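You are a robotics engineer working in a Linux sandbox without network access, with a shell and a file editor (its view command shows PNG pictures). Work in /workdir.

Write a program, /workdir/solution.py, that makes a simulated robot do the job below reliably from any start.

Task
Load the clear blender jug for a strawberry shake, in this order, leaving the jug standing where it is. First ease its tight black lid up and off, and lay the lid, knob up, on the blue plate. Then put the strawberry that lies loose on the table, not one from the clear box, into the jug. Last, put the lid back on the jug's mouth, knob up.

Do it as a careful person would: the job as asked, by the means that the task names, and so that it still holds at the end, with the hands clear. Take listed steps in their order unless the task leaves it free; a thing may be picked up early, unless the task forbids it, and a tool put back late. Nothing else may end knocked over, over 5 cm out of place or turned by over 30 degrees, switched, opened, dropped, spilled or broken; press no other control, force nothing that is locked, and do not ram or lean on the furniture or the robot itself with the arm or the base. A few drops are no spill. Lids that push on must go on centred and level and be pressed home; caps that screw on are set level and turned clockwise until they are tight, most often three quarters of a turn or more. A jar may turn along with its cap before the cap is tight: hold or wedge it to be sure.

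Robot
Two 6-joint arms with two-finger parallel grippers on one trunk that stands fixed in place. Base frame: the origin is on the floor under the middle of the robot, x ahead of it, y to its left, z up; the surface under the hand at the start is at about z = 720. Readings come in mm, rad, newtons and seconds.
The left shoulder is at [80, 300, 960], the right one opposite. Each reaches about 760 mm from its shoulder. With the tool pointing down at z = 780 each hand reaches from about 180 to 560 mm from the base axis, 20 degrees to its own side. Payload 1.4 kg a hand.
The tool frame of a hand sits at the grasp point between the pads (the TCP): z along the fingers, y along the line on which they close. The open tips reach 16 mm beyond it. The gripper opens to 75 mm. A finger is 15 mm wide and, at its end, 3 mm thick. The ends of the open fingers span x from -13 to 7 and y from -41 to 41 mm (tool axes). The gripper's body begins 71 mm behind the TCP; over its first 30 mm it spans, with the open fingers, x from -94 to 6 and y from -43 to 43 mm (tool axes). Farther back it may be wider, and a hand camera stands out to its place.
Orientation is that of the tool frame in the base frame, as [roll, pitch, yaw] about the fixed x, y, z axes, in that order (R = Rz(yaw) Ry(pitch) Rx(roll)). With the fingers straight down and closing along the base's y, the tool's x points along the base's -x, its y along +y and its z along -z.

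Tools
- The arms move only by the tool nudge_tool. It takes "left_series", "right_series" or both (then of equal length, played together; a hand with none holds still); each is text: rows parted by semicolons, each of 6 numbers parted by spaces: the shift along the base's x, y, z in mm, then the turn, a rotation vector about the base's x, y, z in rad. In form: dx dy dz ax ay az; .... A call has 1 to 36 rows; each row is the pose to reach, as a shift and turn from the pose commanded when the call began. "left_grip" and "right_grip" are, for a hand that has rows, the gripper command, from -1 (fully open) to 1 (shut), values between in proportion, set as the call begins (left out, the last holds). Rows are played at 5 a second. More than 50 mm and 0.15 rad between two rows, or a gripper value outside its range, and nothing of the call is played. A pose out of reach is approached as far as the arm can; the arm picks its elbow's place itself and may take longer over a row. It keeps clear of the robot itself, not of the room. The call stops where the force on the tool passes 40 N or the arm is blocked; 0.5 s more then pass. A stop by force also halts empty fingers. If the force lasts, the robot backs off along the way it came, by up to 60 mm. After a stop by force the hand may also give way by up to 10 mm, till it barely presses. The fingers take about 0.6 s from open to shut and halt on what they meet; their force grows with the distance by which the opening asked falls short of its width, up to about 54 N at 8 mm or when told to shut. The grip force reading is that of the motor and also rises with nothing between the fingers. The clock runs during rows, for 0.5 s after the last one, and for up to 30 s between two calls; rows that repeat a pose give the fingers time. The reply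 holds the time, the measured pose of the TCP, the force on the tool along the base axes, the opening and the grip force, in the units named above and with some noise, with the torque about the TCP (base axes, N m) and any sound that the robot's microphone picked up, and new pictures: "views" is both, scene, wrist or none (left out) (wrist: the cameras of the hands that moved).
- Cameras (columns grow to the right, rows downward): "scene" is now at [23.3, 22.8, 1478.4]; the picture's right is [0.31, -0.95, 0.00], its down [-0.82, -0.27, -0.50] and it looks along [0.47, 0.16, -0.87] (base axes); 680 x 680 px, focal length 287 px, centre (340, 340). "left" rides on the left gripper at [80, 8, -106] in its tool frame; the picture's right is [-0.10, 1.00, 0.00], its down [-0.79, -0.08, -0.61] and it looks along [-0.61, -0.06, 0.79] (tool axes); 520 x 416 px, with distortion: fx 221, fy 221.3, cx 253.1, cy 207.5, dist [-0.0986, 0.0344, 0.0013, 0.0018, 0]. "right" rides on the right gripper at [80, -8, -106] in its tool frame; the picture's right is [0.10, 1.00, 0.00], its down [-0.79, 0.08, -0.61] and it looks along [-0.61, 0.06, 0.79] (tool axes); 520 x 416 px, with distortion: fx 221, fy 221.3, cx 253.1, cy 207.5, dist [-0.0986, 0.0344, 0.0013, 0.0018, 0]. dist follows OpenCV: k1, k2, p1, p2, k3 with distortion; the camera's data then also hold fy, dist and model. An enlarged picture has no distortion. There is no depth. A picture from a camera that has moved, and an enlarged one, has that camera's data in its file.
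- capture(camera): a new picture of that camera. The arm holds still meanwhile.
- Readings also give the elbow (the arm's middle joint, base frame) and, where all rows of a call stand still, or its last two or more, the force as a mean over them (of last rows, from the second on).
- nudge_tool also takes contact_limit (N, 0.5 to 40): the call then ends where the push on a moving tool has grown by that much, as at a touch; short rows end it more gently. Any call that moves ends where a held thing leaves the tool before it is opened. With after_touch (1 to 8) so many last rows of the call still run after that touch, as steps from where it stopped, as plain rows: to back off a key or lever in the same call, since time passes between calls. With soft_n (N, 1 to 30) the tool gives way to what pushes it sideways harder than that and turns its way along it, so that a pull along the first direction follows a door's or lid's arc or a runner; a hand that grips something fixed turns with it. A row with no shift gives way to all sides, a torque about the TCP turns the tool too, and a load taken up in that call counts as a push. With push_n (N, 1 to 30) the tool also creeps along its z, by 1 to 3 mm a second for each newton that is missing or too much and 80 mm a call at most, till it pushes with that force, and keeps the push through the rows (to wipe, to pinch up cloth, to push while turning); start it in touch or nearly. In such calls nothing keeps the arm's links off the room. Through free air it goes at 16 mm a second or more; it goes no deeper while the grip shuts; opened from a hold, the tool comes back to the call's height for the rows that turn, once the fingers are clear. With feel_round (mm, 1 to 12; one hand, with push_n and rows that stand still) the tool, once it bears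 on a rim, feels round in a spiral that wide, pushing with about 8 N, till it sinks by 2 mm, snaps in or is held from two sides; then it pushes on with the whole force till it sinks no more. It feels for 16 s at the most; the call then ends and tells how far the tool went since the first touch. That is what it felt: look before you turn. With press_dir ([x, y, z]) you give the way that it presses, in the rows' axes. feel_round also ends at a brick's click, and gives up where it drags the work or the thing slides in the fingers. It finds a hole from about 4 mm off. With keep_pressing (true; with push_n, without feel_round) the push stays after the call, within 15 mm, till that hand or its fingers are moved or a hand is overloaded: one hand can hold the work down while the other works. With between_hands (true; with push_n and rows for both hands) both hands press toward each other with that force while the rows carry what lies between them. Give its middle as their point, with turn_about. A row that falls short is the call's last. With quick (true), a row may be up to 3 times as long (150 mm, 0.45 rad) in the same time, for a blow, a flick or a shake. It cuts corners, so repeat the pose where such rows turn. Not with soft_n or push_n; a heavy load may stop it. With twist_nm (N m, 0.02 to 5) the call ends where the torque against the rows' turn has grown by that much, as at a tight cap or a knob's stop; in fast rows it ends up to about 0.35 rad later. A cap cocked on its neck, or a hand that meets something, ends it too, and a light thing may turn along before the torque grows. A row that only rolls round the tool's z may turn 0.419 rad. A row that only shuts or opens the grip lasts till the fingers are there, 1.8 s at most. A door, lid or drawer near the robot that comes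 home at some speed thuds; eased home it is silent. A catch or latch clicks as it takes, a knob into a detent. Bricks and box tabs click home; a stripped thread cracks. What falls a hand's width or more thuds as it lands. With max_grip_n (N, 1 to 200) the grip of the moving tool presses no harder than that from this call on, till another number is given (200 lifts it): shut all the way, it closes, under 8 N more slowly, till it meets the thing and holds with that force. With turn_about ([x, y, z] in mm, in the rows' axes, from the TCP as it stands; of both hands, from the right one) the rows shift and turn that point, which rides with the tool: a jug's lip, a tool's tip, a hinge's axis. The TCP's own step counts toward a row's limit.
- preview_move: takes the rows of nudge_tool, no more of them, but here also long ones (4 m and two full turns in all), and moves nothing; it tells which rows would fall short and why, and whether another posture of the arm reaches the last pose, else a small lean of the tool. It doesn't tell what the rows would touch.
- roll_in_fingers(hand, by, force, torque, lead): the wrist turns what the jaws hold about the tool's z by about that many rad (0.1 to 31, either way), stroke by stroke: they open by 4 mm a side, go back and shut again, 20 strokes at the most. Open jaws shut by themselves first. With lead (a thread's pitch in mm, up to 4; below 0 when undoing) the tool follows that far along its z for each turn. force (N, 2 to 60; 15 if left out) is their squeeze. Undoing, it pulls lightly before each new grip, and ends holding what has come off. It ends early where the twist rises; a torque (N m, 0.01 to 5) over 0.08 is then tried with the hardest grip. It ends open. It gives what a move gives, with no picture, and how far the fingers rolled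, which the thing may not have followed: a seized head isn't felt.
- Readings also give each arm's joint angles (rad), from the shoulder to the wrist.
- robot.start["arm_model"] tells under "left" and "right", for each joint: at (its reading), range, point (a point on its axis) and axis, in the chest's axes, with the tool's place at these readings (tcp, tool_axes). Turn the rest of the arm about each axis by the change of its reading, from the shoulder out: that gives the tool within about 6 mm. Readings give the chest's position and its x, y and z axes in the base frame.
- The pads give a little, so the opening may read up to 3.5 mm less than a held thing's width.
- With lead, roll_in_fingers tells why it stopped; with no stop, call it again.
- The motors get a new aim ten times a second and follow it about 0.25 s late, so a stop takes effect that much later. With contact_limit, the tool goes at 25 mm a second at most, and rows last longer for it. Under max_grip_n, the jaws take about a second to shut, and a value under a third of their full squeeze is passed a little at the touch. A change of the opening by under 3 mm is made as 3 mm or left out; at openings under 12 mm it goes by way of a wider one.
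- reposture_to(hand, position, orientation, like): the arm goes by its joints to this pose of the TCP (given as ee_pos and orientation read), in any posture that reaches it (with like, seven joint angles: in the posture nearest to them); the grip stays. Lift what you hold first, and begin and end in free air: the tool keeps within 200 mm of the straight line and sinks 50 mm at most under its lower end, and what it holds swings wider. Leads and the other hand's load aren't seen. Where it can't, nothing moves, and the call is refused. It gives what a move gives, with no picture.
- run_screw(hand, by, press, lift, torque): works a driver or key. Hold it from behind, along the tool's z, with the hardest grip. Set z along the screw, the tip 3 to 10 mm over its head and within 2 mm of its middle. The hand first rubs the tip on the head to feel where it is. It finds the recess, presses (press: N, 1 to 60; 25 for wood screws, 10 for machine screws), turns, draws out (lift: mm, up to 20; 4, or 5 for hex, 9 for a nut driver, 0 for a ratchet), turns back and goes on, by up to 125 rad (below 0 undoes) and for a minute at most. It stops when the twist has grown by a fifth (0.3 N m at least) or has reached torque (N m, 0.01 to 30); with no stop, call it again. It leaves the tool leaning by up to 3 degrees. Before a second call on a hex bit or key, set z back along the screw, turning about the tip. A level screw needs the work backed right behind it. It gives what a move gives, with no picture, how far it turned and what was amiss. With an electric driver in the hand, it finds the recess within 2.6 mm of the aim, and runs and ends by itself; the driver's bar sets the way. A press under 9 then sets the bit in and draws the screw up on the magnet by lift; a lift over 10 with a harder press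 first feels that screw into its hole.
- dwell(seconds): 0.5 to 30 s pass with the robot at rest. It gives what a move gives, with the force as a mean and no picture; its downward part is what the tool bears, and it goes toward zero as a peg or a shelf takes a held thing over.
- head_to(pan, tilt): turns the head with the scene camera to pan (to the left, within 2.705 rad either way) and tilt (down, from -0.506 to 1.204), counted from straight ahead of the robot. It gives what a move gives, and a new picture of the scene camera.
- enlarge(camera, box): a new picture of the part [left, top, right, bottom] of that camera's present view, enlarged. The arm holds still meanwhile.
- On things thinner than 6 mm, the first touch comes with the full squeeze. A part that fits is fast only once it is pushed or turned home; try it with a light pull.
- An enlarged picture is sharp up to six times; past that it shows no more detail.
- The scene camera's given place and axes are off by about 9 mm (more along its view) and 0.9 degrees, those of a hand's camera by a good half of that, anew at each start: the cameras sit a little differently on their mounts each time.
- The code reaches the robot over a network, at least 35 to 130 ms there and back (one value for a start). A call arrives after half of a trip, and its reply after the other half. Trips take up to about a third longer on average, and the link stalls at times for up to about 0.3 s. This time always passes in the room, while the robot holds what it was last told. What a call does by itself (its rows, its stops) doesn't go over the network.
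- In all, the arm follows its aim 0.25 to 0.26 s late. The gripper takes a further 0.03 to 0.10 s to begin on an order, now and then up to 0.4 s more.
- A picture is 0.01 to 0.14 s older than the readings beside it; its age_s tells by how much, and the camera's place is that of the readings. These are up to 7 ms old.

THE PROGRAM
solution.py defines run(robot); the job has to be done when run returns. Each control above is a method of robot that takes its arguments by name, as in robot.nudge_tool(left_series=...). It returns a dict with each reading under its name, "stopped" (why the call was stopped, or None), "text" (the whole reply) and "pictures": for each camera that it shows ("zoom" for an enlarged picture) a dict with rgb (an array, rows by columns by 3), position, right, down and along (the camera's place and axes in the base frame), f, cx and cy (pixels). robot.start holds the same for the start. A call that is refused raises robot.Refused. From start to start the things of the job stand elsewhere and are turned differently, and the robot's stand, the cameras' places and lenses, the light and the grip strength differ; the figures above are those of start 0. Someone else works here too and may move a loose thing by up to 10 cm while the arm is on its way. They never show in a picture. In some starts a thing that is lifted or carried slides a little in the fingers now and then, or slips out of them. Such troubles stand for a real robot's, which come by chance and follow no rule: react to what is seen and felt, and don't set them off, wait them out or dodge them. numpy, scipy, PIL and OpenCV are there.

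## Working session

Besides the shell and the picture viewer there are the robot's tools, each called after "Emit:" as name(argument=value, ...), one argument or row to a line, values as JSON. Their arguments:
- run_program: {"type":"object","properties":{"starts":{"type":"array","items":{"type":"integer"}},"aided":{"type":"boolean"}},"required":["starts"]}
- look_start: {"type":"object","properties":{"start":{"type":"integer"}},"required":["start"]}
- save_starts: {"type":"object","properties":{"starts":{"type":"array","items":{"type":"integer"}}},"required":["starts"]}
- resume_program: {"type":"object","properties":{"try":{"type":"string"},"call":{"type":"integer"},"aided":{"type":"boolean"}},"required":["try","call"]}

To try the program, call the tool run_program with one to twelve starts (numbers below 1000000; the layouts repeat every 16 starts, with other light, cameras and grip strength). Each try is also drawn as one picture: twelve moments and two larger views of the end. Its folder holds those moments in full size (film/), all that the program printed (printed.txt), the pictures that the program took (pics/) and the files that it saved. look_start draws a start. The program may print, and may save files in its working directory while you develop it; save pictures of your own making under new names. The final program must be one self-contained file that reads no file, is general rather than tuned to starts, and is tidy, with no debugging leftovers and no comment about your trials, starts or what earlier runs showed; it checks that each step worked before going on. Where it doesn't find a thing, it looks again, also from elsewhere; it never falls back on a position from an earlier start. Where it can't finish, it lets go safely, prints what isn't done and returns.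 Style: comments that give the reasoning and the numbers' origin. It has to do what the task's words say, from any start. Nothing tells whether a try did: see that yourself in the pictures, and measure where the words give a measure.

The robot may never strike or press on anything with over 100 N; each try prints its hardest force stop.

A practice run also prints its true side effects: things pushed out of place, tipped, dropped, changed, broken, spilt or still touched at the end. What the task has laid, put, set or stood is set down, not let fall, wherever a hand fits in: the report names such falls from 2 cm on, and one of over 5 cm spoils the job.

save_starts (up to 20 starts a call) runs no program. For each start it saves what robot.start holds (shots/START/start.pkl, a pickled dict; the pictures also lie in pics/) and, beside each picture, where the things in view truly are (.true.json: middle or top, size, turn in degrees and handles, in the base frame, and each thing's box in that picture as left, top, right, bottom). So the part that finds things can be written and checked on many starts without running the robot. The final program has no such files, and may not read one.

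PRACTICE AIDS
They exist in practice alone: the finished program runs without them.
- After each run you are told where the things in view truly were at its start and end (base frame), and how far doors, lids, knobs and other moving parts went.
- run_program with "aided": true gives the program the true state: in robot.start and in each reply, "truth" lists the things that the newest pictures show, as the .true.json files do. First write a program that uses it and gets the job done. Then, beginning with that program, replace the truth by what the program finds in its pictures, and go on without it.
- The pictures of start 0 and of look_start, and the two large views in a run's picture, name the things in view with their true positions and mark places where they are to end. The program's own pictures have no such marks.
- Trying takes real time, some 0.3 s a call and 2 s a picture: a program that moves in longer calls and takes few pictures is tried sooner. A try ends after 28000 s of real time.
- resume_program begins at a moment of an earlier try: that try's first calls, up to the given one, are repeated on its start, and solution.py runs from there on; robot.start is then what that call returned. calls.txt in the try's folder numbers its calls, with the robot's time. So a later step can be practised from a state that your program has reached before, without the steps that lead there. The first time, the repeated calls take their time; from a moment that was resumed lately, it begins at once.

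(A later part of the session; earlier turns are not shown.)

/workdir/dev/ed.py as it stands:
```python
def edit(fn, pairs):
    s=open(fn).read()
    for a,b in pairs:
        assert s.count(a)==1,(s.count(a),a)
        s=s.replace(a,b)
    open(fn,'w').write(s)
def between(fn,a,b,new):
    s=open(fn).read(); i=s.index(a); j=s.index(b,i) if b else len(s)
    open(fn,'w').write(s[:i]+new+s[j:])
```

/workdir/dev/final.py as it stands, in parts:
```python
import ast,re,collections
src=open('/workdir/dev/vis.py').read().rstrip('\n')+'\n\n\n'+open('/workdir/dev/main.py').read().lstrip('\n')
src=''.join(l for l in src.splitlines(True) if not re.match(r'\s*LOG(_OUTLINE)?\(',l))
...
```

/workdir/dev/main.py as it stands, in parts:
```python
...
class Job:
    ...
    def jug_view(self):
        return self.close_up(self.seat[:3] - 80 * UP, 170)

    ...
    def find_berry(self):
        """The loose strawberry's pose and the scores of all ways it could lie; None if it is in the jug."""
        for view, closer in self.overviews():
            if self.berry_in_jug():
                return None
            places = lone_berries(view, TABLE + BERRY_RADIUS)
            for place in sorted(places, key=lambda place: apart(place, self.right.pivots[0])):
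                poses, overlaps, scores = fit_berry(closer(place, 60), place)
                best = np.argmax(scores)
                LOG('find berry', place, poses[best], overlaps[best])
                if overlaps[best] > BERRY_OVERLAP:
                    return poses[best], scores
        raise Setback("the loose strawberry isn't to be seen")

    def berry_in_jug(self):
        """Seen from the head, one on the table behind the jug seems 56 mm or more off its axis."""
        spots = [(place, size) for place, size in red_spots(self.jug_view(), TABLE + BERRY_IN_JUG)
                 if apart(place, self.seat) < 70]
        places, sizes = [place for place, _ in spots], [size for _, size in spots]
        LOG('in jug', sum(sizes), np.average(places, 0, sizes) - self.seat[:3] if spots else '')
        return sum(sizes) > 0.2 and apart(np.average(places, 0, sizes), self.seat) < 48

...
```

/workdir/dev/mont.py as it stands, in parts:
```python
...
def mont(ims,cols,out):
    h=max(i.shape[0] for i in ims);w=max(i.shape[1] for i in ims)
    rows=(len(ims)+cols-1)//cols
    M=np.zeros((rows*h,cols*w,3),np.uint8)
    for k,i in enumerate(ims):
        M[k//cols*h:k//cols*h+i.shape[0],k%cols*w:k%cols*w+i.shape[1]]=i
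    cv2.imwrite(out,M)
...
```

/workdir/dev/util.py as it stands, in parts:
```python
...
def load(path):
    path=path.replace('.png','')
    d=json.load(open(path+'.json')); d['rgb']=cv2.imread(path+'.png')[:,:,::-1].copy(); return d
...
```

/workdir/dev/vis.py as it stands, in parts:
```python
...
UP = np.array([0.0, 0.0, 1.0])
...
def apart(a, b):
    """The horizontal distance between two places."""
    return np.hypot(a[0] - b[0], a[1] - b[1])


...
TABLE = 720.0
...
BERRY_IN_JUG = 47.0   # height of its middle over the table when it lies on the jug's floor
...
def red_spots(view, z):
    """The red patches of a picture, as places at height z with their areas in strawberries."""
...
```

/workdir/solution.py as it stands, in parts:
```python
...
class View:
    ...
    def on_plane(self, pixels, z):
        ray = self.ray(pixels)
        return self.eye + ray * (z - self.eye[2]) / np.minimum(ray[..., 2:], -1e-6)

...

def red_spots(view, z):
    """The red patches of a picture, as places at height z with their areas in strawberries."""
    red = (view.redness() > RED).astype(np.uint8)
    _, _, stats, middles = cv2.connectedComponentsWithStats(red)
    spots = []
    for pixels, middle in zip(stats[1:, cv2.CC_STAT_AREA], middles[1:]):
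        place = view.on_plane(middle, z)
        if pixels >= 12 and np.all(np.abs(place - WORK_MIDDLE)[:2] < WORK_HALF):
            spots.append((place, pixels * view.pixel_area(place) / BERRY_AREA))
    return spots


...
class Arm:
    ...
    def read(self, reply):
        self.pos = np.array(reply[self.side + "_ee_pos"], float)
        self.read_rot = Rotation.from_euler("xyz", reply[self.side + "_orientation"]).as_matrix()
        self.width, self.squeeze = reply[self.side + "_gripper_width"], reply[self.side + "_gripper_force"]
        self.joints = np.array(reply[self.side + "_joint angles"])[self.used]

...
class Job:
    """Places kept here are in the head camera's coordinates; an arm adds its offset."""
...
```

```bash
cd /workdir && sed -n 830,1269p solution.py
```

```text
        for arm in (self.right, self.left):
            self.gauge(arm)
        if not self.is_seated(self.find_lid([MOUTH], by_hand=False)):
            raise Setback("the jug has moved while the arms took its measure")

    def least_tilt(self, arm, lowest, short):
        """The hand's smallest tilt, from lowest degrees on, with which it gets well above the
        jug and to so many mm short of its axis."""
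        heading = arm.heading_to(self.seat)
        for tilt in np.radians(np.arange(lowest, 70, 3)):
            if arm.reaches(self.seat[:3] + 100 * UP - short * level_direction(heading), hand_rotation(heading, tilt)):
                return tilt
        raise OutOfReach("the jug is out of the %s arm's reach" % arm.side)

    def look_at_lid(self, arm, lid, heading, tilt, short):
        """Hovers 70 mm over the lid and a little short of it, where the hand camera shows all of it."""
        rot = hand_rotation(heading, tilt)
        hover = lid[:3] + 70 * UP - short * level_direction(heading) - rot @ TIP
        arm.enter((np.r_[hover[:2], MOUTH + 90], rot), opening=OPEN, hold=1)
        if arm.pos[2] > hover[2] + 30:
            arm.go(hover, rot, hold=1)
        lid, match = fit_lid(arm.look(), lid, grid(40, 40, 4, range(-25, 26, 5)))
        if match < (CLEAR_VIEW if lid[2] > MOUTH - 50 else FAIR_VIEW):
            raise Setback("the lid isn't under the %s hand" % arm.side)
        return lid

    def gauge(self, arm):
        """The seated lid is level and at a known place, so it shows the errors of an arm's readings."""
        tilt = self.least_tilt(arm, 36, 60)
        lid = self.look_at_lid(arm, np.r_[self.seat[:3] + arm.offset, 0, 0], arm.heading_to(self.seat), tilt, 60)
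        upright = lid_rotation(lid).T
        arm.bend = arm.read_rot.T @ upright @ arm.rot
        arm.offset = arm.pos + upright @ (lid[:3] - arm.pos) - self.seat[:3]
        # An error of height comes from the wrist's pitch, so it grows with the hand's tilt.
        arm.droop = arm.offset[2] / np.sin(tilt)
        arm.park()

    def clearance(self, arm, points):
        """The least distance of these points (the arm's coordinates) from the jug and its handle."""
        points = points - self.seat[:3] - arm.offset
        wall = np.hypot(np.hypot(points[:, 0], points[:, 1]) - WALL_RADIUS, np.maximum(points[:, 2], 0))
        handle = np.linalg.norm(points[:, None] - self.handle, axis=2) - HANDLE_RADIUS
        return min(wall.min() - 1.5, handle.min(initial=np.inf))

    def keeps_clear(self, arm, poses, points, margin):
        """Whether these points of the hand keep a margin from the jug on the way through the poses."""
        for (start, start_rot), (end, end_rot) in zip(poses, poses[1:]):
            twist = turn_of(end_rot @ start_rot.T)
            for share in np.linspace(0, 1, 2 + int(np.linalg.norm(end - start) / 20)):
                placed = start + share * (end - start) + points @ (turn(share * twist) @ start_rot).T
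                if self.clearance(arm, placed) < margin:
                    return False
        return True

    def way_is_free(self, arm, poses, points, margin):
        return self.keeps_clear(arm, poses, points, margin) and all(arm.reaches(*pose) for pose in poses)

    # --- the lid (left hand)

    def lid_heading(self, place):
        """The hand comes from the shoulder's side, or slantwise where the arm can't fold enough."""
        arm = self.left
        for slant in np.radians([0, -15, 15, -30, 30, -45, 45, -60, 60]):
            heading = arm.heading_to(place) + slant
            rot = hand_rotation(heading, self.tilt)
            grip = place[:3] + KNOB_FOOT * UP - rot @ TIP
            if self.way_is_free(arm, [(np.r_[grip[:2], MOUTH + 90], rot), (grip, rot)], hand_points(OPEN), 10):
                return heading
        raise OutOfReach("the left hand has no free way to the lid's place")

    def take_lid(self, lid):
        arm = self.left
        heading = self.lid_heading(lid[:3] + arm.offset)
        lid = self.look_at_lid(arm, lid + np.r_[arm.offset, 0, 0], heading, self.tilt, 25)
        for height in (40, 26) + (KNOB_FOOT,) * 5:
            rot = lid_rotation(lid) @ hand_rotation(heading, self.tilt)
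            arm.trim(lid[:3] + lid_rotation(lid) @ (height * UP) - rot @ TIP, rot, step=8, hold=1)
            lid, match = track_lid(arm.look(), lid, AT_REST)
            miss = lid_rotation(lid).T @ (arm.pos + arm.rot @ TIP - lid[:3]) - KNOB_FOOT * UP
            if match < PART_VIEW:
                raise Setback("the lid has moved under the hand")
            # Further off than this, the closing fingers would drag the lid or pinch only the knob's edge.
            if np.hypot(*miss[:2]) < 2.5 and miss[2] < 1.5:
                break
        arm.way_in = [(np.r_[arm.pos[:2], MOUTH + 90], hand_rotation(heading, self.tilt))]
        arm.grasp((44, 55))   # the knob is 49 mm wide, and hard
        self.note_lid(lid)
        return self.see_held_lid(AT_REST), heading

    def note_lid(self, lid):
        arm = self.left
        self.lid_in_hand = arm.rot.T @ (lid[:3] - arm.pos), arm.rot.T @ lid_rotation(lid) @ UP

    def held_lid(self):
        """The held lid's pose by the arm's readings."""
        middle, axis = (self.left.rot @ vector for vector in self.lid_in_hand)
        return np.r_[self.left.pos + middle, -np.arcsin(axis[1]), np.arcsin(axis[0])]

    def see_held_lid(self, spread=FREE):
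        """Measures anew how the lid sits in the fingers, since it may have slid."""
        view, expected = self.left.look(), self.held_lid()
        lid, match = track_lid(view, expected, spread)
        for lean in grid(0.3, 0.3, 0.15)[:, :2] if spread is FREE and match < CLEAR_VIEW else ():
            lid, match = best_fit([(lid, match), track_lid(view, expected + np.r_[0, 0, 0, lean], FREE)])
        if match < PART_VIEW:
            raise Setback("the lid isn't seen in the fingers")
        self.note_lid(lid)
        return lid

    def lid_grip(self, place, heading):
        """The hand's pose that has the held lid level at a place."""
        middle, axis = self.lid_in_hand
        rot = hand_rotation(heading, self.tilt)
        rot = turn(np.cross(rot @ axis, UP)) @ rot
        return place - rot @ middle, rot

    def lift_lid(self, lid, heading):
        """Slowly up by more than the skirt's depth."""
        for _ in range(10):
            self.left.trim(*self.lid_grip(np.r_[lid[:2], self.held_lid()[2] + 10], heading), step=4)
            if self.held_lid()[2] > lid[2] + 18:
                return
        raise Setback("the lid doesn't come up")

    def ease_off(self, lid, heading):
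        """Draws the lid out of the mouth; if the jug comes along, sets it down and rocks the lid."""
        arm = self.left
        self.follow_jug()
        # Where the lid sits now is where this arm has to bring it back to.
        arm.offset = lid[:3] - self.seat[:3]
        for rock in (0.04, 0.07, 0.1):
            self.lift_lid(lid, heading)
            # A foot that has risen by 18 mm seems some 12 mm further from the head camera.
            foot, match = fit_foot(self.jug_view(), self.foot, 20)
            if match > PART_VIEW and apart(foot, self.foot) < 6:
                return
            self.set_down(lid[:3], heading, leeway=4, force=1.5)
            for side in (1, -2, 2, -1):
                arm.shift(twist=side * rock * level_direction(heading), hold=1)
        self.set_down(lid[:3], heading, leeway=4, force=1.5)
        arm.let_go()
        raise Setback("the jug comes up with its lid")

    def set_down(self, place, heading, leeway, force):
        """Lowers the lid until it bears within leeway of the place's height, then presses it.

        The force reading is mostly the joints' friction, so a touch is told by the hand
        ceasing to sink. The press is taken back at the end, or the opened hand would jump.
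        """
        arm = self.left
        stalls, pressed = 0, 0.0
        for _ in range(30):
            lid = self.held_lid()
            gap = lid[2] - place[2]
            if stalls and gap < leeway:
                pressed += arm.press(lid[:3], 1.5)
            else:
                # The soft wrist pushes the lid 2 mm ahead at the touch, so the last 9 mm aim that much short.
                aim = place - (2 if gap < 9 else 0) * level_direction(heading)
                arm.trim(*self.lid_grip(np.r_[aim[:2], lid[2] - np.clip(gap + 1, 3, 6)], heading), step=3)
            stalls = stalls + 1 if lid[2] - self.held_lid()[2] < 1.5 else 0
            if stalls and pressed >= force:
                arm.press(lid[:3], 1.5 - pressed)
                return
            if stalls > 3 and not pressed:
                break
        raise Setback("the lid comes to rest too high")

    def lay_lid(self):
        arm = self.left
        for _ in range(4):
            rest = self.plate + LID_ON_PLATE * UP + arm.offset
            heading = self.lid_heading(rest)
            high, low = np.r_[rest[:2], MOUTH + arm.offset[2] + 55], rest + 50 * UP
            if not all(self.clearance(arm, LID[0] + place) > 8 for place in np.linspace(high, rest, 12)):
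                raise Setback("the plate is too close to the jug")
            arm.enter(self.lid_grip(high, heading))
            arm.go(*self.lid_grip(low, heading), hold=1)
            lid = self.see_held_lid()
            # The plate is sought again over 110 mm, as far as someone may have moved it.
            view = self.close_up(self.plate + 20 * UP, 220)
            plate, match = fit_plate(view, self.plate, grid(112, 112, 8))
            if match < 0.25:
                raise Setback("the plate isn't under the lid")
            moved, self.plate = apart(plate, self.plate), plate
            if moved < 20:
                break
        # The arm's errors here differ from those at the jug; the head sees lid and plate together.
        # The height is taken from the arm, as the hand hides too much of the lid to tell it by size.
        seen, match = fit_lid(view, lid - np.r_[arm.offset, 0, 0], grid(24, 24, 4), FLAT)
        rest = self.plate + LID_ON_PLATE * UP + (lid[:3] - seen[:3] if match > FAIR_VIEW else arm.offset)
        arm.trim(*self.lid_grip(rest + 18 * UP, heading), step=10)
        self.set_down(rest, heading, leeway=12, force=3)
        arm.let_go()

    def seat_lid(self):
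        arm = self.left
        heading = arm.heading_to(self.seat)
        arm.enter(self.lid_grip(self.seat[:3] + arm.offset + 55 * UP, heading))
        self.see_held_lid()
        arm.trim(*self.lid_grip(self.seat[:3] + arm.offset + 32 * UP, heading), step=8, hold=1)
        self.see_held_lid()
        self.follow_jug()
        self.set_down(self.seat[:3] + arm.offset, heading, leeway=4, force=self.seating_force)
        arm.let_go()

    def is_seated(self, lid):
        """Within the skirt's play, and as low and level as it was found. The head camera tells
        that to half a millimetre; a lid with its skirt on the rim is 6 mm too high."""
        miss = lid - self.seat
        return apart(lid, self.seat) < 6 and abs(miss[2]) < 2 and np.hypot(*miss[3:]) < 0.035

    # --- the strawberry

    def plan_grasp(self, berry, arms):
        """An arm and its poses on the strawberry, 80 mm over it and high above it.

        Best is an upright hand that shuts across the widest ring. It turns and leans away
        from that as far as reach and the jug ask for it; leant by more than 40 degrees, its
        camera would come within 25 mm of the table.
        """
        leans = [np.zeros(3)] + [size * level_direction(way) for size in np.radians([12, 22, 30, 35, 40])
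                                 for way in np.radians(np.arange(0, 360, 30))]
        options = []
        for arm in arms:
            # Further askew, the pads would meet the cone's flank or crush its tip.
            for skew, cost in ((0, 0), (15, 1), (-15, 1), (30, 4), (-30, 4)):
                for yaw in berry[3] + np.radians([skew, skew + 180]):
                    for lean in leans:
                        rot = turn(lean) @ hand_rotation(yaw, 0)
                        slope = abs(rot[2, 1])   # of the closing line: one finger nears the table
                        if slope < 0.27:
                            options.append((cost + (slope / 0.12) ** 2 + 8 * lean @ lean + 12 * (arm is self.left)
                                            - 0.5 * np.cos(yaw - arm.heading_to(berry)), arm, rot))
        points = hand_points(BERRY_OPENING)
        for _, arm, rot in sorted(options, key=lambda option: option[0]):
            grip = self.berry_grip(self.berry_for(arm, rot, berry), rot)
            above = grip + 80 * UP, rot
            # Beyond 700 mm the arm, 760 mm long, can't get down to the table; that saves solving for it.
            if apart(grip, arm.pivots[0]) > 700 or not self.way_is_free(arm, [(grip, rot), above], points, 18):
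                continue
            outward = level_direction(arm.heading_to(grip) - np.pi / 2)
            for tilt in np.radians([0, 15, 30, 45]):
                high = np.r_[grip[:2], HIGH + arm.offset[2]], turn(tilt * outward) @ rot
                if self.way_is_free(arm, [above, high], points, 18):
                    return arm, rot, high
        raise OutOfReach("no hand has a free way to the strawberry")

    @staticmethod
    def berry_for(arm, rot, berry):
        """The strawberry's pose by an arm's readings when its hand is turned that way.

        The arm's links sag by 3 mm more than its motors tell.
        """
        height = TABLE + BERRY_RADIUS + 3 + arm.droop * rot[:, 2] @ level_direction(arm.heading_to(berry))
        return np.r_[berry[:2] + arm.offset[:2], height, berry[3:]]

    @staticmethod
    def berry_axis(berry):
        """The level part of the direction from its tip to its leaves."""
        return berry_rotation(berry) @ BERRY_AXES[2] * [1, 1, 0]

    def berry_grip(self, berry, rot):
        """Where the TCP goes, with the fingertips 5 mm or more over the table.

        A pinch toward the leaves would tip the strawberry over, so it is 3 mm toward the tip
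        from the widest ring, and more if askew, since the middle is then further that way.
        """
        axis = self.berry_axis(berry)
        grip = berry[:3] - (3 + 8 * abs(axis @ rot[:, 1])) * axis - rot @ PINCH
        tips = grip + np.array([[x, y, TIP[2]] for x in (-3, 9) for y in (-36, 36)]) @ rot.T
        return grip + max(0, berry[2] - BERRY_RADIUS + 5 - tips[:, 2].min()) * UP

    def hover_over_berry(self, berry, scores):
        """Brings a hand 80 mm over the strawberry, planning anew if it doesn't lie as planned for.

        One view can leave two ways of lying open, so the scores of all views are added up.
        Returns the arm, its orientation and the strawberry's pose by that arm's readings.
        """
        arms = self.arms
        for _ in range(3):
            arm, rot, high = self.plan_grasp(berry, arms)
            planned = self.berry_for(arm, rot, berry)
            arm.enter(high, (self.berry_grip(planned, rot) + 80 * UP, rot), opening=BERRY_OPENING, step=25, hold=1)
            poses, overlaps, new_scores = fit_berry(arm.look(), planned[:3])
            scores = scores + new_scores
            best = np.argmax(scores)
            seen = poses[best]
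            if overlaps[best] < BERRY_OVERLAP or new_scores[best] < new_scores.max() - 0.12:
                raise Setback("the strawberry has moved")
            grip = self.berry_grip(seen, rot)
            skew, planned_skew = (abs(self.berry_axis(pose) @ rot[:, 1]) for pose in (seen, planned))
            if skew < planned_skew + 0.25 and apart(seen, planned) < 35 and self.keeps_clear(
                    arm, [(grip + 80 * UP, rot), (grip, rot)], hand_points(BERRY_OPENING), 6):
                return arm, rot, np.r_[seen[:2], planned[2], seen[3:]]
            berry, arms = seen - np.r_[arm.offset, 0, 0], [arm]
        raise Setback("the strawberry isn't where it was planned for")

    def take_berry(self, berry, scores):
        arm, rot, berry = self.hover_over_berry(berry, scores)
        level = berry[2]
        # At 45 mm the fingertips are still above the strawberry.
        for height in (45, 20, 0, 0, 0, 0, 0):
            arm.trim(self.berry_grip(berry, rot) + height * UP, rot, step=10, hold=1)
            (seen,), (overlap,), _ = fit_berry(arm.look(), np.r_[berry[:2], level], [berry[3:]])
            if overlap < BERRY_OVERLAP or apart(seen, berry) > 14:
                raise Setback("the strawberry has moved")
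            berry = seen
            miss = arm.pos - self.berry_grip(berry, rot)
            # Off centre, the finger that touches first rolls the strawberry away.
            if abs(miss @ rot[:, 1]) < 2 and np.hypot(*miss[:2]) < 4 and abs(miss[2]) < 3.5:
                break
        arm.way_in[-1] = arm.pos + 80 * UP, rot
        # A narrower pinch means that it has rolled aside and would slip. Once touched, though,
        # it may lie with its thinner side across; under 37 mm the pads are surely on the taper.
        narrowest, self.narrowest_pinch = self.narrowest_pinch, max(37, self.narrowest_pinch - 1.7)
        arm.grasp((narrowest, 58), soft=True)
        arm.trim(arm.pos + 30 * UP, rot, step=8)
        return arm

    def plan_release(self, arm):
        """The gripper is wider than the mouth, so only the fingers go in: as deep as they fit."""
        mouth = self.seat[:3] + arm.offset
        points = hand_points(arm.held_width + 14)
        options = []
        for tilt, slant, ahead in product(np.radians(np.arange(0, 71, 5)), np.radians([0, -25, 25]), (0, 12, -12)):
            heading = arm.heading_to(mouth) + slant
            rot, place = hand_rotation(heading, tilt), mouth + ahead * level_direction(heading)
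            for depth in range(40, -16, -5):
                if self.clearance(arm, place - depth * UP + points @ rot.T) > 12:
                    options.append((depth, [(place - depth * UP, rot), (place + 55 * UP, rot)]))
                    break
        for _, poses in sorted(options, key=lambda option: -option[0]):
            if self.way_is_free(arm, poses, points, 12):
                return poses
        raise OutOfReach("the %s hand has no free way into the jug" % arm.side)

    def put_berry_in(self, arm):
        (low, rot), (high, _) = self.plan_release(arm)
        arm.enter((high, rot), step=20)
        arm.trim(high - 25 * UP, rot, step=10, hold=1)
        arm.trim(low + 10 * UP, rot, step=8)
        arm.trim(low, rot, step=5, hold=1)
        # Friction leaves the hand up to 8 mm off; much more, and it is standing on the rim.
        if np.linalg.norm(arm.pos - low) > 16:
            raise Setback("the %s fingers don't get into the jug" % arm.side)
        arm.let_go(arm.width + 14)

    # --- the steps

    def lid_to_plate(self):
        arm = self.left
        if arm.held_width:
            self.plate = self.find_plate()
        else:
            lid = self.find_lid([MOUTH, TABLE + 15])
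            self.follow_jug()
            lift = self.ease_off if self.is_seated(lid) else self.lift_lid
            lift(*self.take_lid(lid))
        self.lay_lid()
        arm.park()
        lid, self.plate = self.find_lid([TABLE + LID_ON_PLATE, MOUTH]), self.find_plate()
        # The lid's rim is 26 mm narrower than the plate's.
        if apart(lid, self.plate) > 22 or lid[2] > TABLE + 40 or np.hypot(*lid[3:]) > 0.12:
            raise Setback("the lid doesn't lie on the plate")

    def berry_to_jug(self):
        arm = next((arm for arm in self.arms if arm.held_width), None)
        view = self.follow_jug()
        if arm is None:
            self.handle = fit_handle(view, self.seat[:3])
            found = self.find_berry()
            if found is None:
                return
            arm = self.take_berry(*found)
        self.put_berry_in(arm)
        arm.park()
        if not self.berry_in_jug():
            raise Setback("the strawberry isn't in the jug")

    def lid_to_jug(self):
        arm = self.left
        if not arm.held_width:
            lid = self.find_lid([TABLE + LID_ON_PLATE, MOUTH])
            self.follow_jug()
            self.lift_lid(*self.take_lid(lid))
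        self.seat_lid()
        arm.park()
        lid = self.find_lid([MOUTH, TABLE + 15])
        self.follow_jug()
        if not self.is_seated(lid):
            self.seating_force += 3
            raise Setback("the lid isn't home on the jug")

    def attempt(self, step):
        for _ in range(ATTEMPTS):
            try:
                step()
                return True
            except self.troubles as setback:
                print("Setback:", setback)
                for arm in self.arms if isinstance(setback, OutOfReach) else ():
                    arm.limits[2, 0] = max(arm.limits[2, 0] - 0.15, ELBOW_AT_NEED)
                self.back_off()
        return False

    def back_off(self, give_up=False):
        """Frees the hands. What they hold is kept, or on giving up put back where it was taken."""
        for arm in self.arms:
            for _ in range(2):   # a second time if the thing slips out on the way
                try:
                    if arm.held_width and give_up:
                        way_in, grip = arm.taken_at
                        arm.enter(*way_in)
                        arm.trim(grip[0] + 20 * UP, grip[1], step=15)
                        arm.trim(grip[0] - 5 * UP, grip[1], step=5)
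                        arm.let_go()
                    if arm.held_width:
                        arm.leave()
                    else:
                        arm.park()
                    break
                except self.troubles as setback:
                    print("Setback:", setback)

    def run(self):
        steps = [(self.survey, "finding the jug and the plate"),
                 (self.lid_to_plate, "laying the lid on the plate"),
                 (self.berry_to_jug, "putting the strawberry into the jug"),
                 (self.lid_to_jug, "putting the lid back on")]
        for number, (step, _) in enumerate(steps):
            if not self.attempt(step):
                self.back_off(give_up=True)
                print("Not done:", "; ".join(name for _, name in steps[number:]))
                return
        print("Done: the strawberry is in the jug and the lid is back on.")


def run(robot):
    Job(robot).run()
```

```bash
cd /workdir && ls runs | tail -30; ls runs/058_start67; ls runs/058_start67/pics | grep png | tr '\n' ' '; cat runs/058_start67/printed.txt; cat dev/util.py; cat dev/mont.py; grep -n enlarge runs/058_start67/calls.txt
```

```text
057_start55
057_start58
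057_start59
057_start60
057_start62
057_start65
058_start64
058_start66
058_start67
058_start68
058_start69
058_start70
058_start71
058_start72
058_start73
058_start74
058_start75
058_start76
059_start1002
059_start2003
059_start3006
059_start4007
059_start50012
059_start60013
059_start700014
059_start77
059_start78
059_start79
059_start800001
059_start81
calls.txt
film
film.png
pics
printed.txt
solution.py
000_left.png 000_right.png 000_scene.png 006_scene.png 007_zoom.png 008_scene.png 009_zoom.png 010_zoom.png 012_right.png 017_left.png 021_scene.png 022_zoom.png 023_scene.png 024_zoom.png 025_zoom.png 027_left.png 030_left.png 032_left.png 034_left.png 036_left.png 037_zoom.png 042_zoom.png 047_left.png 048_zoom.png 065_scene.png 066_zoom.png 067_scene.png 068_zoom.png 069_zoom.png 070_scene.png 071_zoom.png 072_zoom.png 076_right.png 078_right.png 080_right.png 082_right.png 109_zoom.png 110_scene.png 111_zoom.png 112_zoom.png 116_left.png 118_left.png 120_left.png 122_left.png 125_left.png 127_left.png 139_scene.png 140_zoom.png 141_zoom.png 144_left.png 147_left.png 149_left.png 151_left.png 153_left.png 155_left.png 162_left.png 165_left.png 166_zoom.png 185_scene.png 186_zoom.png 187_zoom.png Setback: it slipped out of the left hand
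Done: the strawberry is in the jug and the lid is back on.
import json,cv2,numpy as np,pickle,glob
from mont import mont
np.set_printoptions(precision=2, suppress=True, linewidth=170)
def load(path):
    path=path.replace('.png','')
    d=json.load(open(path+'.json')); d['rgb']=cv2.imread(path+'.png')[:,:,::-1].copy(); return d
def start(s): return pickle.load(open(f'/workdir/shots/{s}/start.pkl','rb'))
def true(s,cam='scene'): return {t['name']:t for t in json.load(open(f'/workdir/shots/{s}/pics/000_{cam}.true.json'))['things']}
def draw(view,DBG,k=1,im=None):
    if im is None: im=cv2.resize(view.rgb[:,:,::-1],None,fx=k,fy=k,interpolation=cv2.INTER_CUBIC)
    for p,a in zip(DBG['px'],DBG['agree']):
        cv2.circle(im,tuple(np.round(((p+.5)*k-.5)*16).astype(int).tolist()),16,(0,255,0) if a else (0,0,255),-1,cv2.LINE_AA,4)
    return im
import sys,cv2,numpy as np
def mont(ims,cols,out):
    h=max(i.shape[0] for i in ims);w=max(i.shape[1] for i in ims)
    rows=(len(ims)+cols-1)//cols
    M=np.zeros((rows*h,cols*w,3),np.uint8)
    for k,i in enumerate(ims):
        M[k//cols*h:k//cols*h+i.shape[0],k%cols*w:k%cols*w+i.shape[1]]=i
    cv2.imwrite(out,M)
if __name__=='__main__':
    mont([cv2.imread(f) for f in sys.argv[3:]],int(sys.argv[2]),sys.argv[1])
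6:6 6.7 s enlarge
8:8 7.2 s enlarge
9:9 7.3 s enlarge
19:19 22.5 s enlarge
21:21 23.2 s enlarge
22:22 23.5 s enlarge
33:33 34.6 s enlarge
37:37 38.3 s enlarge
42:42 44.1 s enlarge
57:57 62.5 s enlarge
59:59 62.9 s enlarge
60:60 63.0 s enlarge
62:62 63.3 s enlarge
63:63 63.3 s enlarge
94:94 104.0 s enlarge
96:96 104.6 s enlarge
97:97 104.8 s enlarge
121:121 130.7 s enlarge
122:122 130.9 s enlarge
144:144 154.5 s enlarge
162:162 176.2 s enlarge
163:163 176.5 s enlarge
```

```bash
cd /workdir && cat > dev/t22.py <<'E'
import sys,glob,json,numpy as np,cv2,pickle
sys.path.insert(0,'dev')
from util import load
from mont import mont
g={}; exec(open('solution.py').read(),g)
out=[]
for d in sorted(glob.glob('runs/05[0-9]_*'))+sorted(glob.glob('runs/06[0-9]_*')):
    fs=[f for f in sorted(glob.glob(d+'/pics/*.png')) if '/000_' not in f]
    zs=[f for f in fs if 'zoom' in f]
    if len(zs)<10: continue
    last=g['View'](load(zs[-1])); mid=last.on_plane(last.size/2.0,925-80.0)
    jv=[]
    for f in zs:
        v=g['View'](load(f))
        m=v.on_plane(v.size/2.0,925-80.0)
        if g['apart'](m,mid)<12 and abs(v.f[0]/last.f[0]-1)<0.04: jv.append(f)
    # the berry's hand pictures: the last run of wrist pictures before the lid is sought again
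    idx={f:i for i,f in enumerate(fs)}
    # in-jug check = jug view directly followed by a scene picture and directly preceded by a wrist picture
    full=[f for f in jv if idx[f]+1<len(fs) and 'scene' in fs[idx[f]+1] and ('right' in fs[idx[f]-1] or 'left' in fs[idx[f]-1])]
    empty=[f for f in jv if 'scene' in fs[idx[f]-1]]
    out.append((d,mid,empty,full))
    print(d[5:],[f[-12:-9] for f in empty],[f[-12:-9] for f in full])
pickle.dump(out,open('dev/jugviews.pkl','wb'))
E
python3 dev/t22.py
```

```text
050_start41 [] []
050_start43 [] []
050_start44 ['073', '112', '172', '212', '253'] ['110', '170', '210', '251', '301', '328']
050_start46 [] []
050_start49 [] []
050_start50 [] []
051_start41 [] []
051_start43 ['075', '112', '134', '157', '179', '227', '267', '302', '344', '363'] ['110', '132', '155', '177', '225', '265', '300', '342', '361', '410', '437']
051_start46 ['074', '126', '163', '208', '245', '268', '313'] ['124', '161', '206', '243', '266', '311', '353', '382']
051_start47 ['072', '111', '169', '203', '237'] ['109', '167', '201', '235', '272', '299']
051_start49 ['076', '113', '162', '211', '263'] ['111', '160', '209', '261', '319', '346']
051_start50 ['076', '124', '171', '216', '258'] ['122', '169', '214', '256', '301', '329']
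051_start51 ['073', '112', '154', '193', '233'] ['110', '152', '191', '231', '275', '299']
051_start55 ['074', '110', '153', '201', '240'] ['108', '151', '199', '238', '281', '310']
052_start41 ['078', '114', '155', '190', '235'] ['112', '153', '188', '233', '275', '301']
052_start43 ['074', '113', '164', '198', '249'] ['111', '162', '196', '247', '284', '309']
052_start46 ['072', '113', '162', '208', '254'] ['111', '160', '206', '252', '300', '354']
053_start48 ['073'] ['114', '140']
053_start53 ['079'] ['118', '167']
053_start54 ['073'] ['112', '139']
053_start56 ['073'] ['112', '140']
053_start57 ['077'] ['115', '142']
053_start58 ['079'] ['120', '149']
053_start59 ['073'] ['111', '141']
053_start60 ['074', '113'] ['111', '154', '182']
053_start61 ['072'] ['110', '140']
053_start62 ['073'] ['116', '147']
053_start63 ['073'] ['114', '196']
053_start65 ['073'] ['115', '145']
054_start51 ['074'] ['116', '144']
054_start53 ['079'] ['134', '214']
054_start58 ['074'] ['115', '142']
054_start60 ['074'] ['115', '144']
055_start41 ['078', '115', '157', '191', '235'] ['113', '155', '189', '233', '270', '297']
055_start44 ['076', '113', '172', '207', '243'] ['111', '170', '205', '241', '284', '338']
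055_start46 ['075', '114', '161', '201', '245'] ['112', '159', '199', '243', '290', '318']
055_start49 ['076', '119', '158', '213', '254'] ['117', '156', '211', '252', '295', '322']
055_start50 ['074', '113', '166', '215', '264'] ['111', '164', '213', '262', '306', '332']
055_start58 ['077', '118', '159', '195', '231'] ['116', '157', '193', '229', '266', '292']
056_start48 ['080'] ['126', '152']
056_start52 ['080', '094'] ['092', '133', '171']
056_start54 ['080'] ['121', '147']
056_start56 ['080'] ['125', '164']
056_start57 ['085'] ['129', '155']
056_start59 ['129'] ['173']
056_start61 ['080'] ['126', '170']
056_start63 ['080'] ['123', '150']
057_start50 ['085', '098'] ['096', '138', '170']
057_start51 ['078'] ['124', '163']
057_start55 ['082'] ['121', '222']
057_start58 ['080'] ['118', '161']
057_start59 ['080', '093'] ['091', '132', '159']
057_start60 ['080', '098'] ['096', '136', '238']
057_start62 ['082'] ['120', '159']
057_start65 ['080', '087'] ['196']
058_start64 ['073'] ['111', '137']
058_start66 ['080'] ['128', '156']
058_start67 ['071'] ['109', '166']
058_start68 ['074'] ['112', '138']
058_start69 ['077'] ['126', '154']
058_start70 ['077'] ['115', '143']
058_start71 ['074'] ['116', '144']
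058_start72 ['073'] ['122', '150']
058_start73 ['077'] ['116', '148']
058_start74 ['076'] ['115', '141']
058_start75 ['075'] ['114', '143']
058_start76 ['075'] ['114', '143']
059_start1002 ['076'] ['114', '143']
059_start2003 ['074'] ['112', '140']
059_start3006 ['072'] ['117', '146']
059_start4007 ['075'] ['115', '143']
059_start50012 ['075'] ['123', '156']
059_start60013 ['079'] ['127', '157']
059_start700014 ['076'] ['124', '153']
059_start77 ['071'] ['109', '141']
059_start78 ['075'] ['121', '150']
059_start79 ['074'] ['145']
059_start800001 ['072'] ['117', '148']
059_start81 ['073'] ['115', '229']
```

```bash
cd /workdir && python3 dev/mont.py dev/m1.png 2 runs/058_start67/pics/140_zoom.png runs/059_start81/pics/146_zoom.png runs/059_start81/pics/174_zoom.png runs/059_start81/pics/203_zoom.png && python3 -c "
import cv2
im=cv2.imread('dev/m1.png'); print(im.shape); cv2.imwrite('dev/m1.png',cv2.resize(im,(900,900),interpolation=cv2.INTER_AREA))"
```

```text
(1360, 1360, 3)
```

View /workdir/dev/m1.png

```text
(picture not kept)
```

```bash
cd /workdir && cat > dev/t23.py <<'E'
import sys,glob,json,numpy as np,cv2,pickle
sys.path.insert(0,'dev')
from util import load
from mont import mont
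g={}; exec(open('solution.py').read(),g)
out=pickle.load(open('dev/jugviews.pkl','rb'))
def measure(f,mid,thr):
    g['RED']=thr
    v=g['View'](load(f))
    sp=[(p,s) for p,s in g['red_spots'](v,767.0) if g['apart'](p,mid)<70]
    if not sp: return '  -    '
    return '%.2f/%2.0f'%(sum(s for _,s in sp),g['apart'](np.average([p for p,_ in sp],0,[s for _,s in sp]),mid))
ims=[]
for d,mid,empty,full in out:
    if not d[5:8] in ('053','054','058','059') or not empty: continue
    fs=[f for f in sorted(glob.glob(d+'/pics/*.png')) if '/000_' not in f]
    lastright=max(i for i,f in enumerate(fs) if 'right' in f)
    f=[f for f in fs[lastright:] if 'zoom' in f][0] if lastright>12 else full[0]
    if f not in full: f=full[0]
    print('%-16s'%d[5:],'empty',[measure(empty[0],mid,t) for t in (0.17,0.11,0.08)],'full',f[-12:-9],[measure(f,mid,t) for t in (0.17,0.11,0.08)])
    if d[5:8] in ('058','059'):
        im=cv2.resize(cv2.imread(f),(260,260),interpolation=cv2.INTER_AREA); cv2.putText(im,d.split('start')[1],(5,22),0,0.7,(0,255,255),2); ims.append(im)
mont(ims,6,'dev/m2.png')
E
python3 dev/t23.py
```

```text
053_start48      empty ['  -    ', '  -    ', '  -    '] full 114 ['0.92/28', '1.01/28', '1.04/28']
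053_start53      empty ['  -    ', '  -    ', '  -    '] full 118 ['0.86/19', '0.94/19', '0.96/19']
053_start54      empty ['  -    ', '  -    ', '  -    '] full 112 ['0.80/35', '0.88/35', '0.91/36']
053_start56      empty ['  -    ', '  -    ', '  -    '] full 112 ['0.90/27', '0.93/27', '0.95/26']
053_start57      empty ['  -    ', '  -    ', '  -    '] full 115 ['0.87/31', '0.95/31', '0.98/30']
053_start58      empty ['  -    ', '  -    ', '  -    '] full 120 ['0.78/34', '0.84/33', '0.87/33']
053_start59      empty ['  -    ', '  -    ', '  -    '] full 111 ['0.83/33', '0.91/33', '0.94/33']
053_start60      empty ['  -    ', '  -    ', '  -    '] full 154 ['0.97/33', '1.03/33', '1.06/33']
053_start61      empty ['  -    ', '  -    ', '  -    '] full 110 ['0.92/27', '0.97/26', '1.03/25']
053_start62      empty ['  -    ', '  -    ', '  -    '] full 116 ['0.82/31', '0.87/32', '0.88/32']
053_start63      empty ['  -    ', '  -    ', '  -    '] full 114 ['0.80/30', '0.91/31', '0.95/31']
053_start65      empty ['  -    ', '  -    ', '  -    '] full 115 ['0.91/28', '0.96/29', '0.99/29']
054_start51      empty ['  -    ', '  -    ', '  -    '] full 116 ['0.60/20', '0.65/20', '0.67/20']
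054_start53      empty ['  -    ', '  -    ', '  -    '] full 134 ['0.79/27', '0.83/28', '0.85/28']
054_start58      empty ['  -    ', '  -    ', '  -    '] full 115 ['0.89/28', '0.99/28', '1.02/28']
054_start60      empty ['  -    ', '  -    ', '  -    '] full 115 ['0.85/33', '0.92/34', '0.95/34']
058_start64      empty ['  -    ', '  -    ', '  -    '] full 111 ['0.51/27', '0.64/28', '0.70/29']
058_start66      empty ['  -    ', '  -    ', '  -    '] full 128 ['0.91/30', '0.95/30', '0.97/30']
058_start67      empty ['  -    ', '  -    ', '  -    '] full 109 ['0.27/23', '0.35/26', '0.40/28']
058_start68      empty ['  -    ', '  -    ', '  -    '] full 112 ['1.00/27', '1.04/27', '1.05/27']
058_start69      empty ['  -    ', '  -    ', '  -    '] full 126 ['1.08/26', '1.14/27', '1.16/27']
058_start70      empty ['  -    ', '  -    ', '  -    '] full 115 ['0.76/31', '0.85/32', '0.89/32']
058_start71      empty ['  -    ', '  -    ', '  -    '] full 116 ['0.87/27', '0.93/27', '0.95/27']
058_start72      empty ['  -    ', '  -    ', '  -    '] full 122 ['0.89/27', '0.92/27', '0.93/27']
058_start73      empty ['  -    ', '  -    ', '  -    '] full 116 ['0.77/28', '0.87/28', '0.90/28']
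058_start74      empty ['  -    ', '  -    ', '  -    '] full 115 ['0.76/32', '0.88/33', '0.91/34']
058_start75      empty ['  -    ', '  -    ', '  -    '] full 114 ['0.89/28', '0.93/28', '0.94/28']
058_start76      empty ['  -    ', '  -    ', '  -    '] full 114 ['0.83/32', '0.89/33', '0.91/33']
059_start1002    empty ['  -    ', '  -    ', '  -    '] full 114 ['0.75/28', '0.88/29', '0.93/30']
059_start2003    empty ['  -    ', '  -    ', '  -    '] full 112 ['0.88/31', '0.92/31', '0.94/31']
059_start3006    empty ['  -    ', '  -    ', '  -    '] full 117 ['0.92/23', '1.01/24', '1.05/25']
059_start4007    empty ['  -    ', '  -    ', '  -    '] full 115 ['0.86/35', '0.92/35', '0.94/35']
059_start50012   empty ['  -    ', '  -    ', '  -    '] full 123 ['0.69/32', '0.80/33', '0.87/34']
059_start60013   empty ['  -    ', '  -    ', '  -    '] full 127 ['0.89/35', '0.97/33', '1.04/31']
059_start700014  empty ['  -    ', '  -    ', '  -    '] full 124 ['0.74/26', '0.83/27', '0.85/28']
059_start77      empty ['  -    ', '  -    ', '  -    '] full 109 ['0.92/28', '0.99/28', '1.02/29']
059_start78      empty ['  -    ', '  -    ', '  -    '] full 121 ['0.76/28', '0.82/29', '0.85/29']
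059_start79      empty ['  -    ', '  -    ', '  -    '] full 145 ['0.74/25', '0.87/26', '0.92/26']
059_start800001  empty ['  -    ', '  -    ', '  -    '] full 117 ['0.92/29', '0.98/30', '1.01/30']
059_start81      empty ['  -    ', '  -    ', '  -    '] full 115 ['0.91/28', '0.97/29', '1.00/29']
```

View /workdir/dev/m2.png

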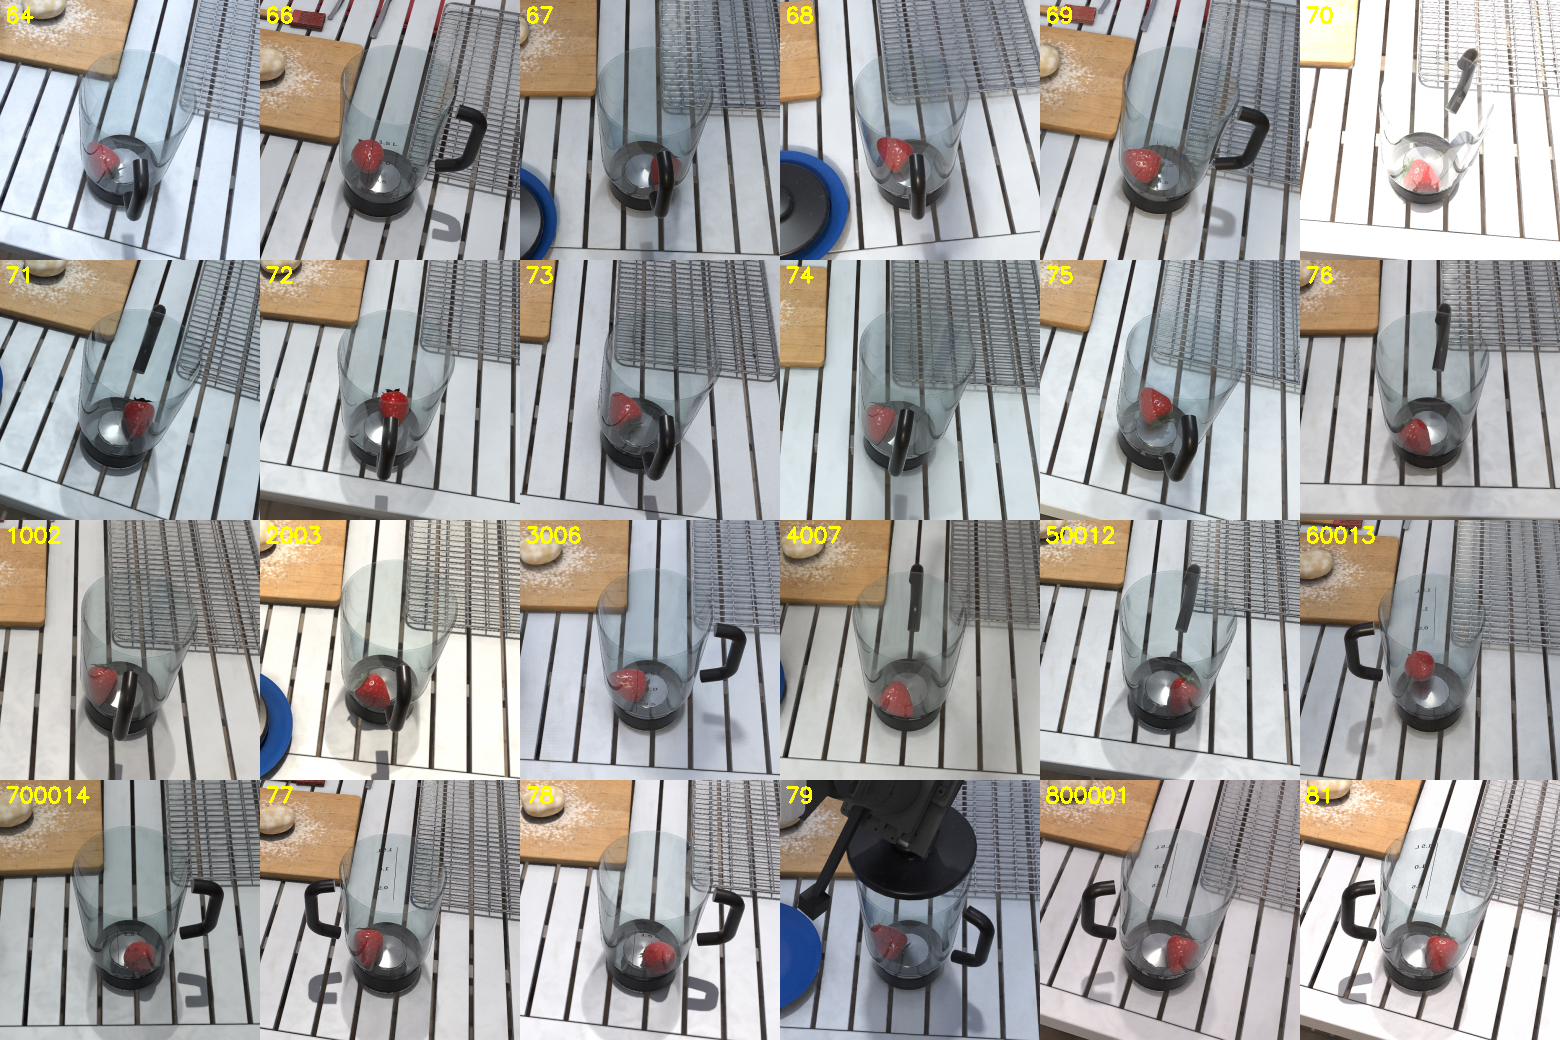

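```bash
cd /workdir && cp solution.py dev/old/solution_24of24.py && cp dev/main.py dev/old/main_24of24.py && cp dev/vis.py dev/old/vis_24of24.py && grep -n "berry_in_jug\|jug_view" dev/main.py && python3 - <<'E'
import sys; sys.path.insert(0,'dev')
from ed import edit
edit('dev/main.py',[
("""            if self.berry_in_jug():
                return None
""","""            if self.berry_in_jug(closer(self.seat[:3] - 80 * UP, 170)):
                return None
"""),
("""    def berry_in_jug(self):
        \"\"\"Seen from the head, one on the table behind the jug seems 56 mm or more off its axis.\"\"\"
        spots = [(place, size) for place, size in red_spots(self.jug_view(), TABLE + BERRY_IN_JUG)
                 if apart(place, self.seat) < 70]
""","""    def berry_in_jug(self, view):
        \"\"\"The handle can hide most of it, but an empty jug shows no red at all. Seen from the
        head, a strawberry on the table behind the jug seems 56 mm or more off its axis.\"\"\"
        spots = [spot for spot in red_spots(view, TABLE + BERRY_IN_JUG) if apart(spot[0], self.seat) < 70]
"""),
("sum(sizes) > 0.2 and","sum(sizes) > 0.05 and"),
("        if not self.berry_in_jug():","        if not self.berry_in_jug(self.jug_view()):"),
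])
E
python3 dev/final.py && diff dev/old/solution_24of24.py solution.py
cat > dev/t24.py <<'E'
import sys,glob,numpy as np,pickle,collections
sys.path.insert(0,'dev')
from util import load
g={}; exec(open('solution.py').read(),g)
out=pickle.load(open('dev/jugviews.pkl','rb'))
n=0;diff=0
for d,mid,empty,full in out:
    for f in empty+full:
        v=g['View'](load(f))
        sp=[(p,s) for p,s in g['red_spots'](v,767.0) if g['apart'](p,mid)<70]
        a=sum(s for _,s in sp); off=g['apart'](np.average([p for p,_ in sp],0,[s for _,s in sp]),mid) if sp else 99
        n+=1
        if (f in empty and sp) or 0<a<=0.2: print(f[5:],'empty' if f in empty else 'full','%.2f %.0f'%(a,off))
print(n,'views')
E
python3 dev/t24.py
```

```text
315:    def jug_view(self):
362:            if self.berry_in_jug():
373:    def berry_in_jug(self):
375:        spots = [(place, size) for place, size in red_spots(self.jug_view(), TABLE + BERRY_IN_JUG)
384:        view = self.jug_view()
405:        self.foot, _ = fit_foot(self.jug_view(), self.seat[:3] - JUG_HEIGHT * UP, 6)
546:            foot, match = fit_foot(self.jug_view(), self.foot, 20)
801:        if not self.berry_in_jug():
1269 lines
787c787
<             if self.berry_in_jug():
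---
>             if self.berry_in_jug(closer(self.seat[:3] - 80 * UP, 170)):
797,800c797,800
<     def berry_in_jug(self):
<         """Seen from the head, one on the table behind the jug seems 56 mm or more off its axis."""
<         spots = [(place, size) for place, size in red_spots(self.jug_view(), TABLE + BERRY_IN_JUG)
<                  if apart(place, self.seat) < 70]
---
>     def berry_in_jug(self, view):
>         """The handle can hide most of it, but an empty jug shows no red at all. Seen from the
>         head, a strawberry on the table behind the jug seems 56 mm or more off its axis."""
>         spots = [spot for spot in red_spots(view, TABLE + BERRY_IN_JUG) if apart(spot[0], self.seat) < 70]
802c802
<         return sum(sizes) > 0.2 and apart(np.average(places, 0, sizes), self.seat) < 48
---
>         return sum(sizes) > 0.05 and apart(np.average(places, 0, sizes), self.seat) < 48
1207c1207
<         if not self.berry_in_jug():
---
>         if not self.berry_in_jug(self.jug_view()):
057_start51/pics/163_zoom.png full 0.20 21
058_start64/pics/137_zoom.png full 0.15 33
377 views
```

```bash
cd /workdir && python3 dev/final.py && cat >> solution.py <<'E'


# TEST ONLY: the head camera is blind to red in the jug
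_red_spots, _in_jug, _JOB = red_spots, Job.berry_in_jug, []
def red_spots(view, z):
    spots = _red_spots(view, z)
    if view.eye[2] > 1300 and _JOB:
        spots = [s for s in spots if apart(s[0], _JOB[0].seat) > 90]
    return spots
_put = Job.put_berry_in
def put(self, arm):
    _put(self, arm)
    _JOB.append(self)
Job.put_berry_in = put
def in_jug(self, view):
    r = _in_jug(self, view)
    print("TEST in jug", r, np.round(view.eye), [(round(apart(p, self.seat)), round(s, 2)) for p, s in red_spots(view, TABLE + BERRY_IN_JUG) if apart(p, self.seat) < 120])
    return r
Job.berry_in_jug = in_jug
E
```

```text
1269 lines
```

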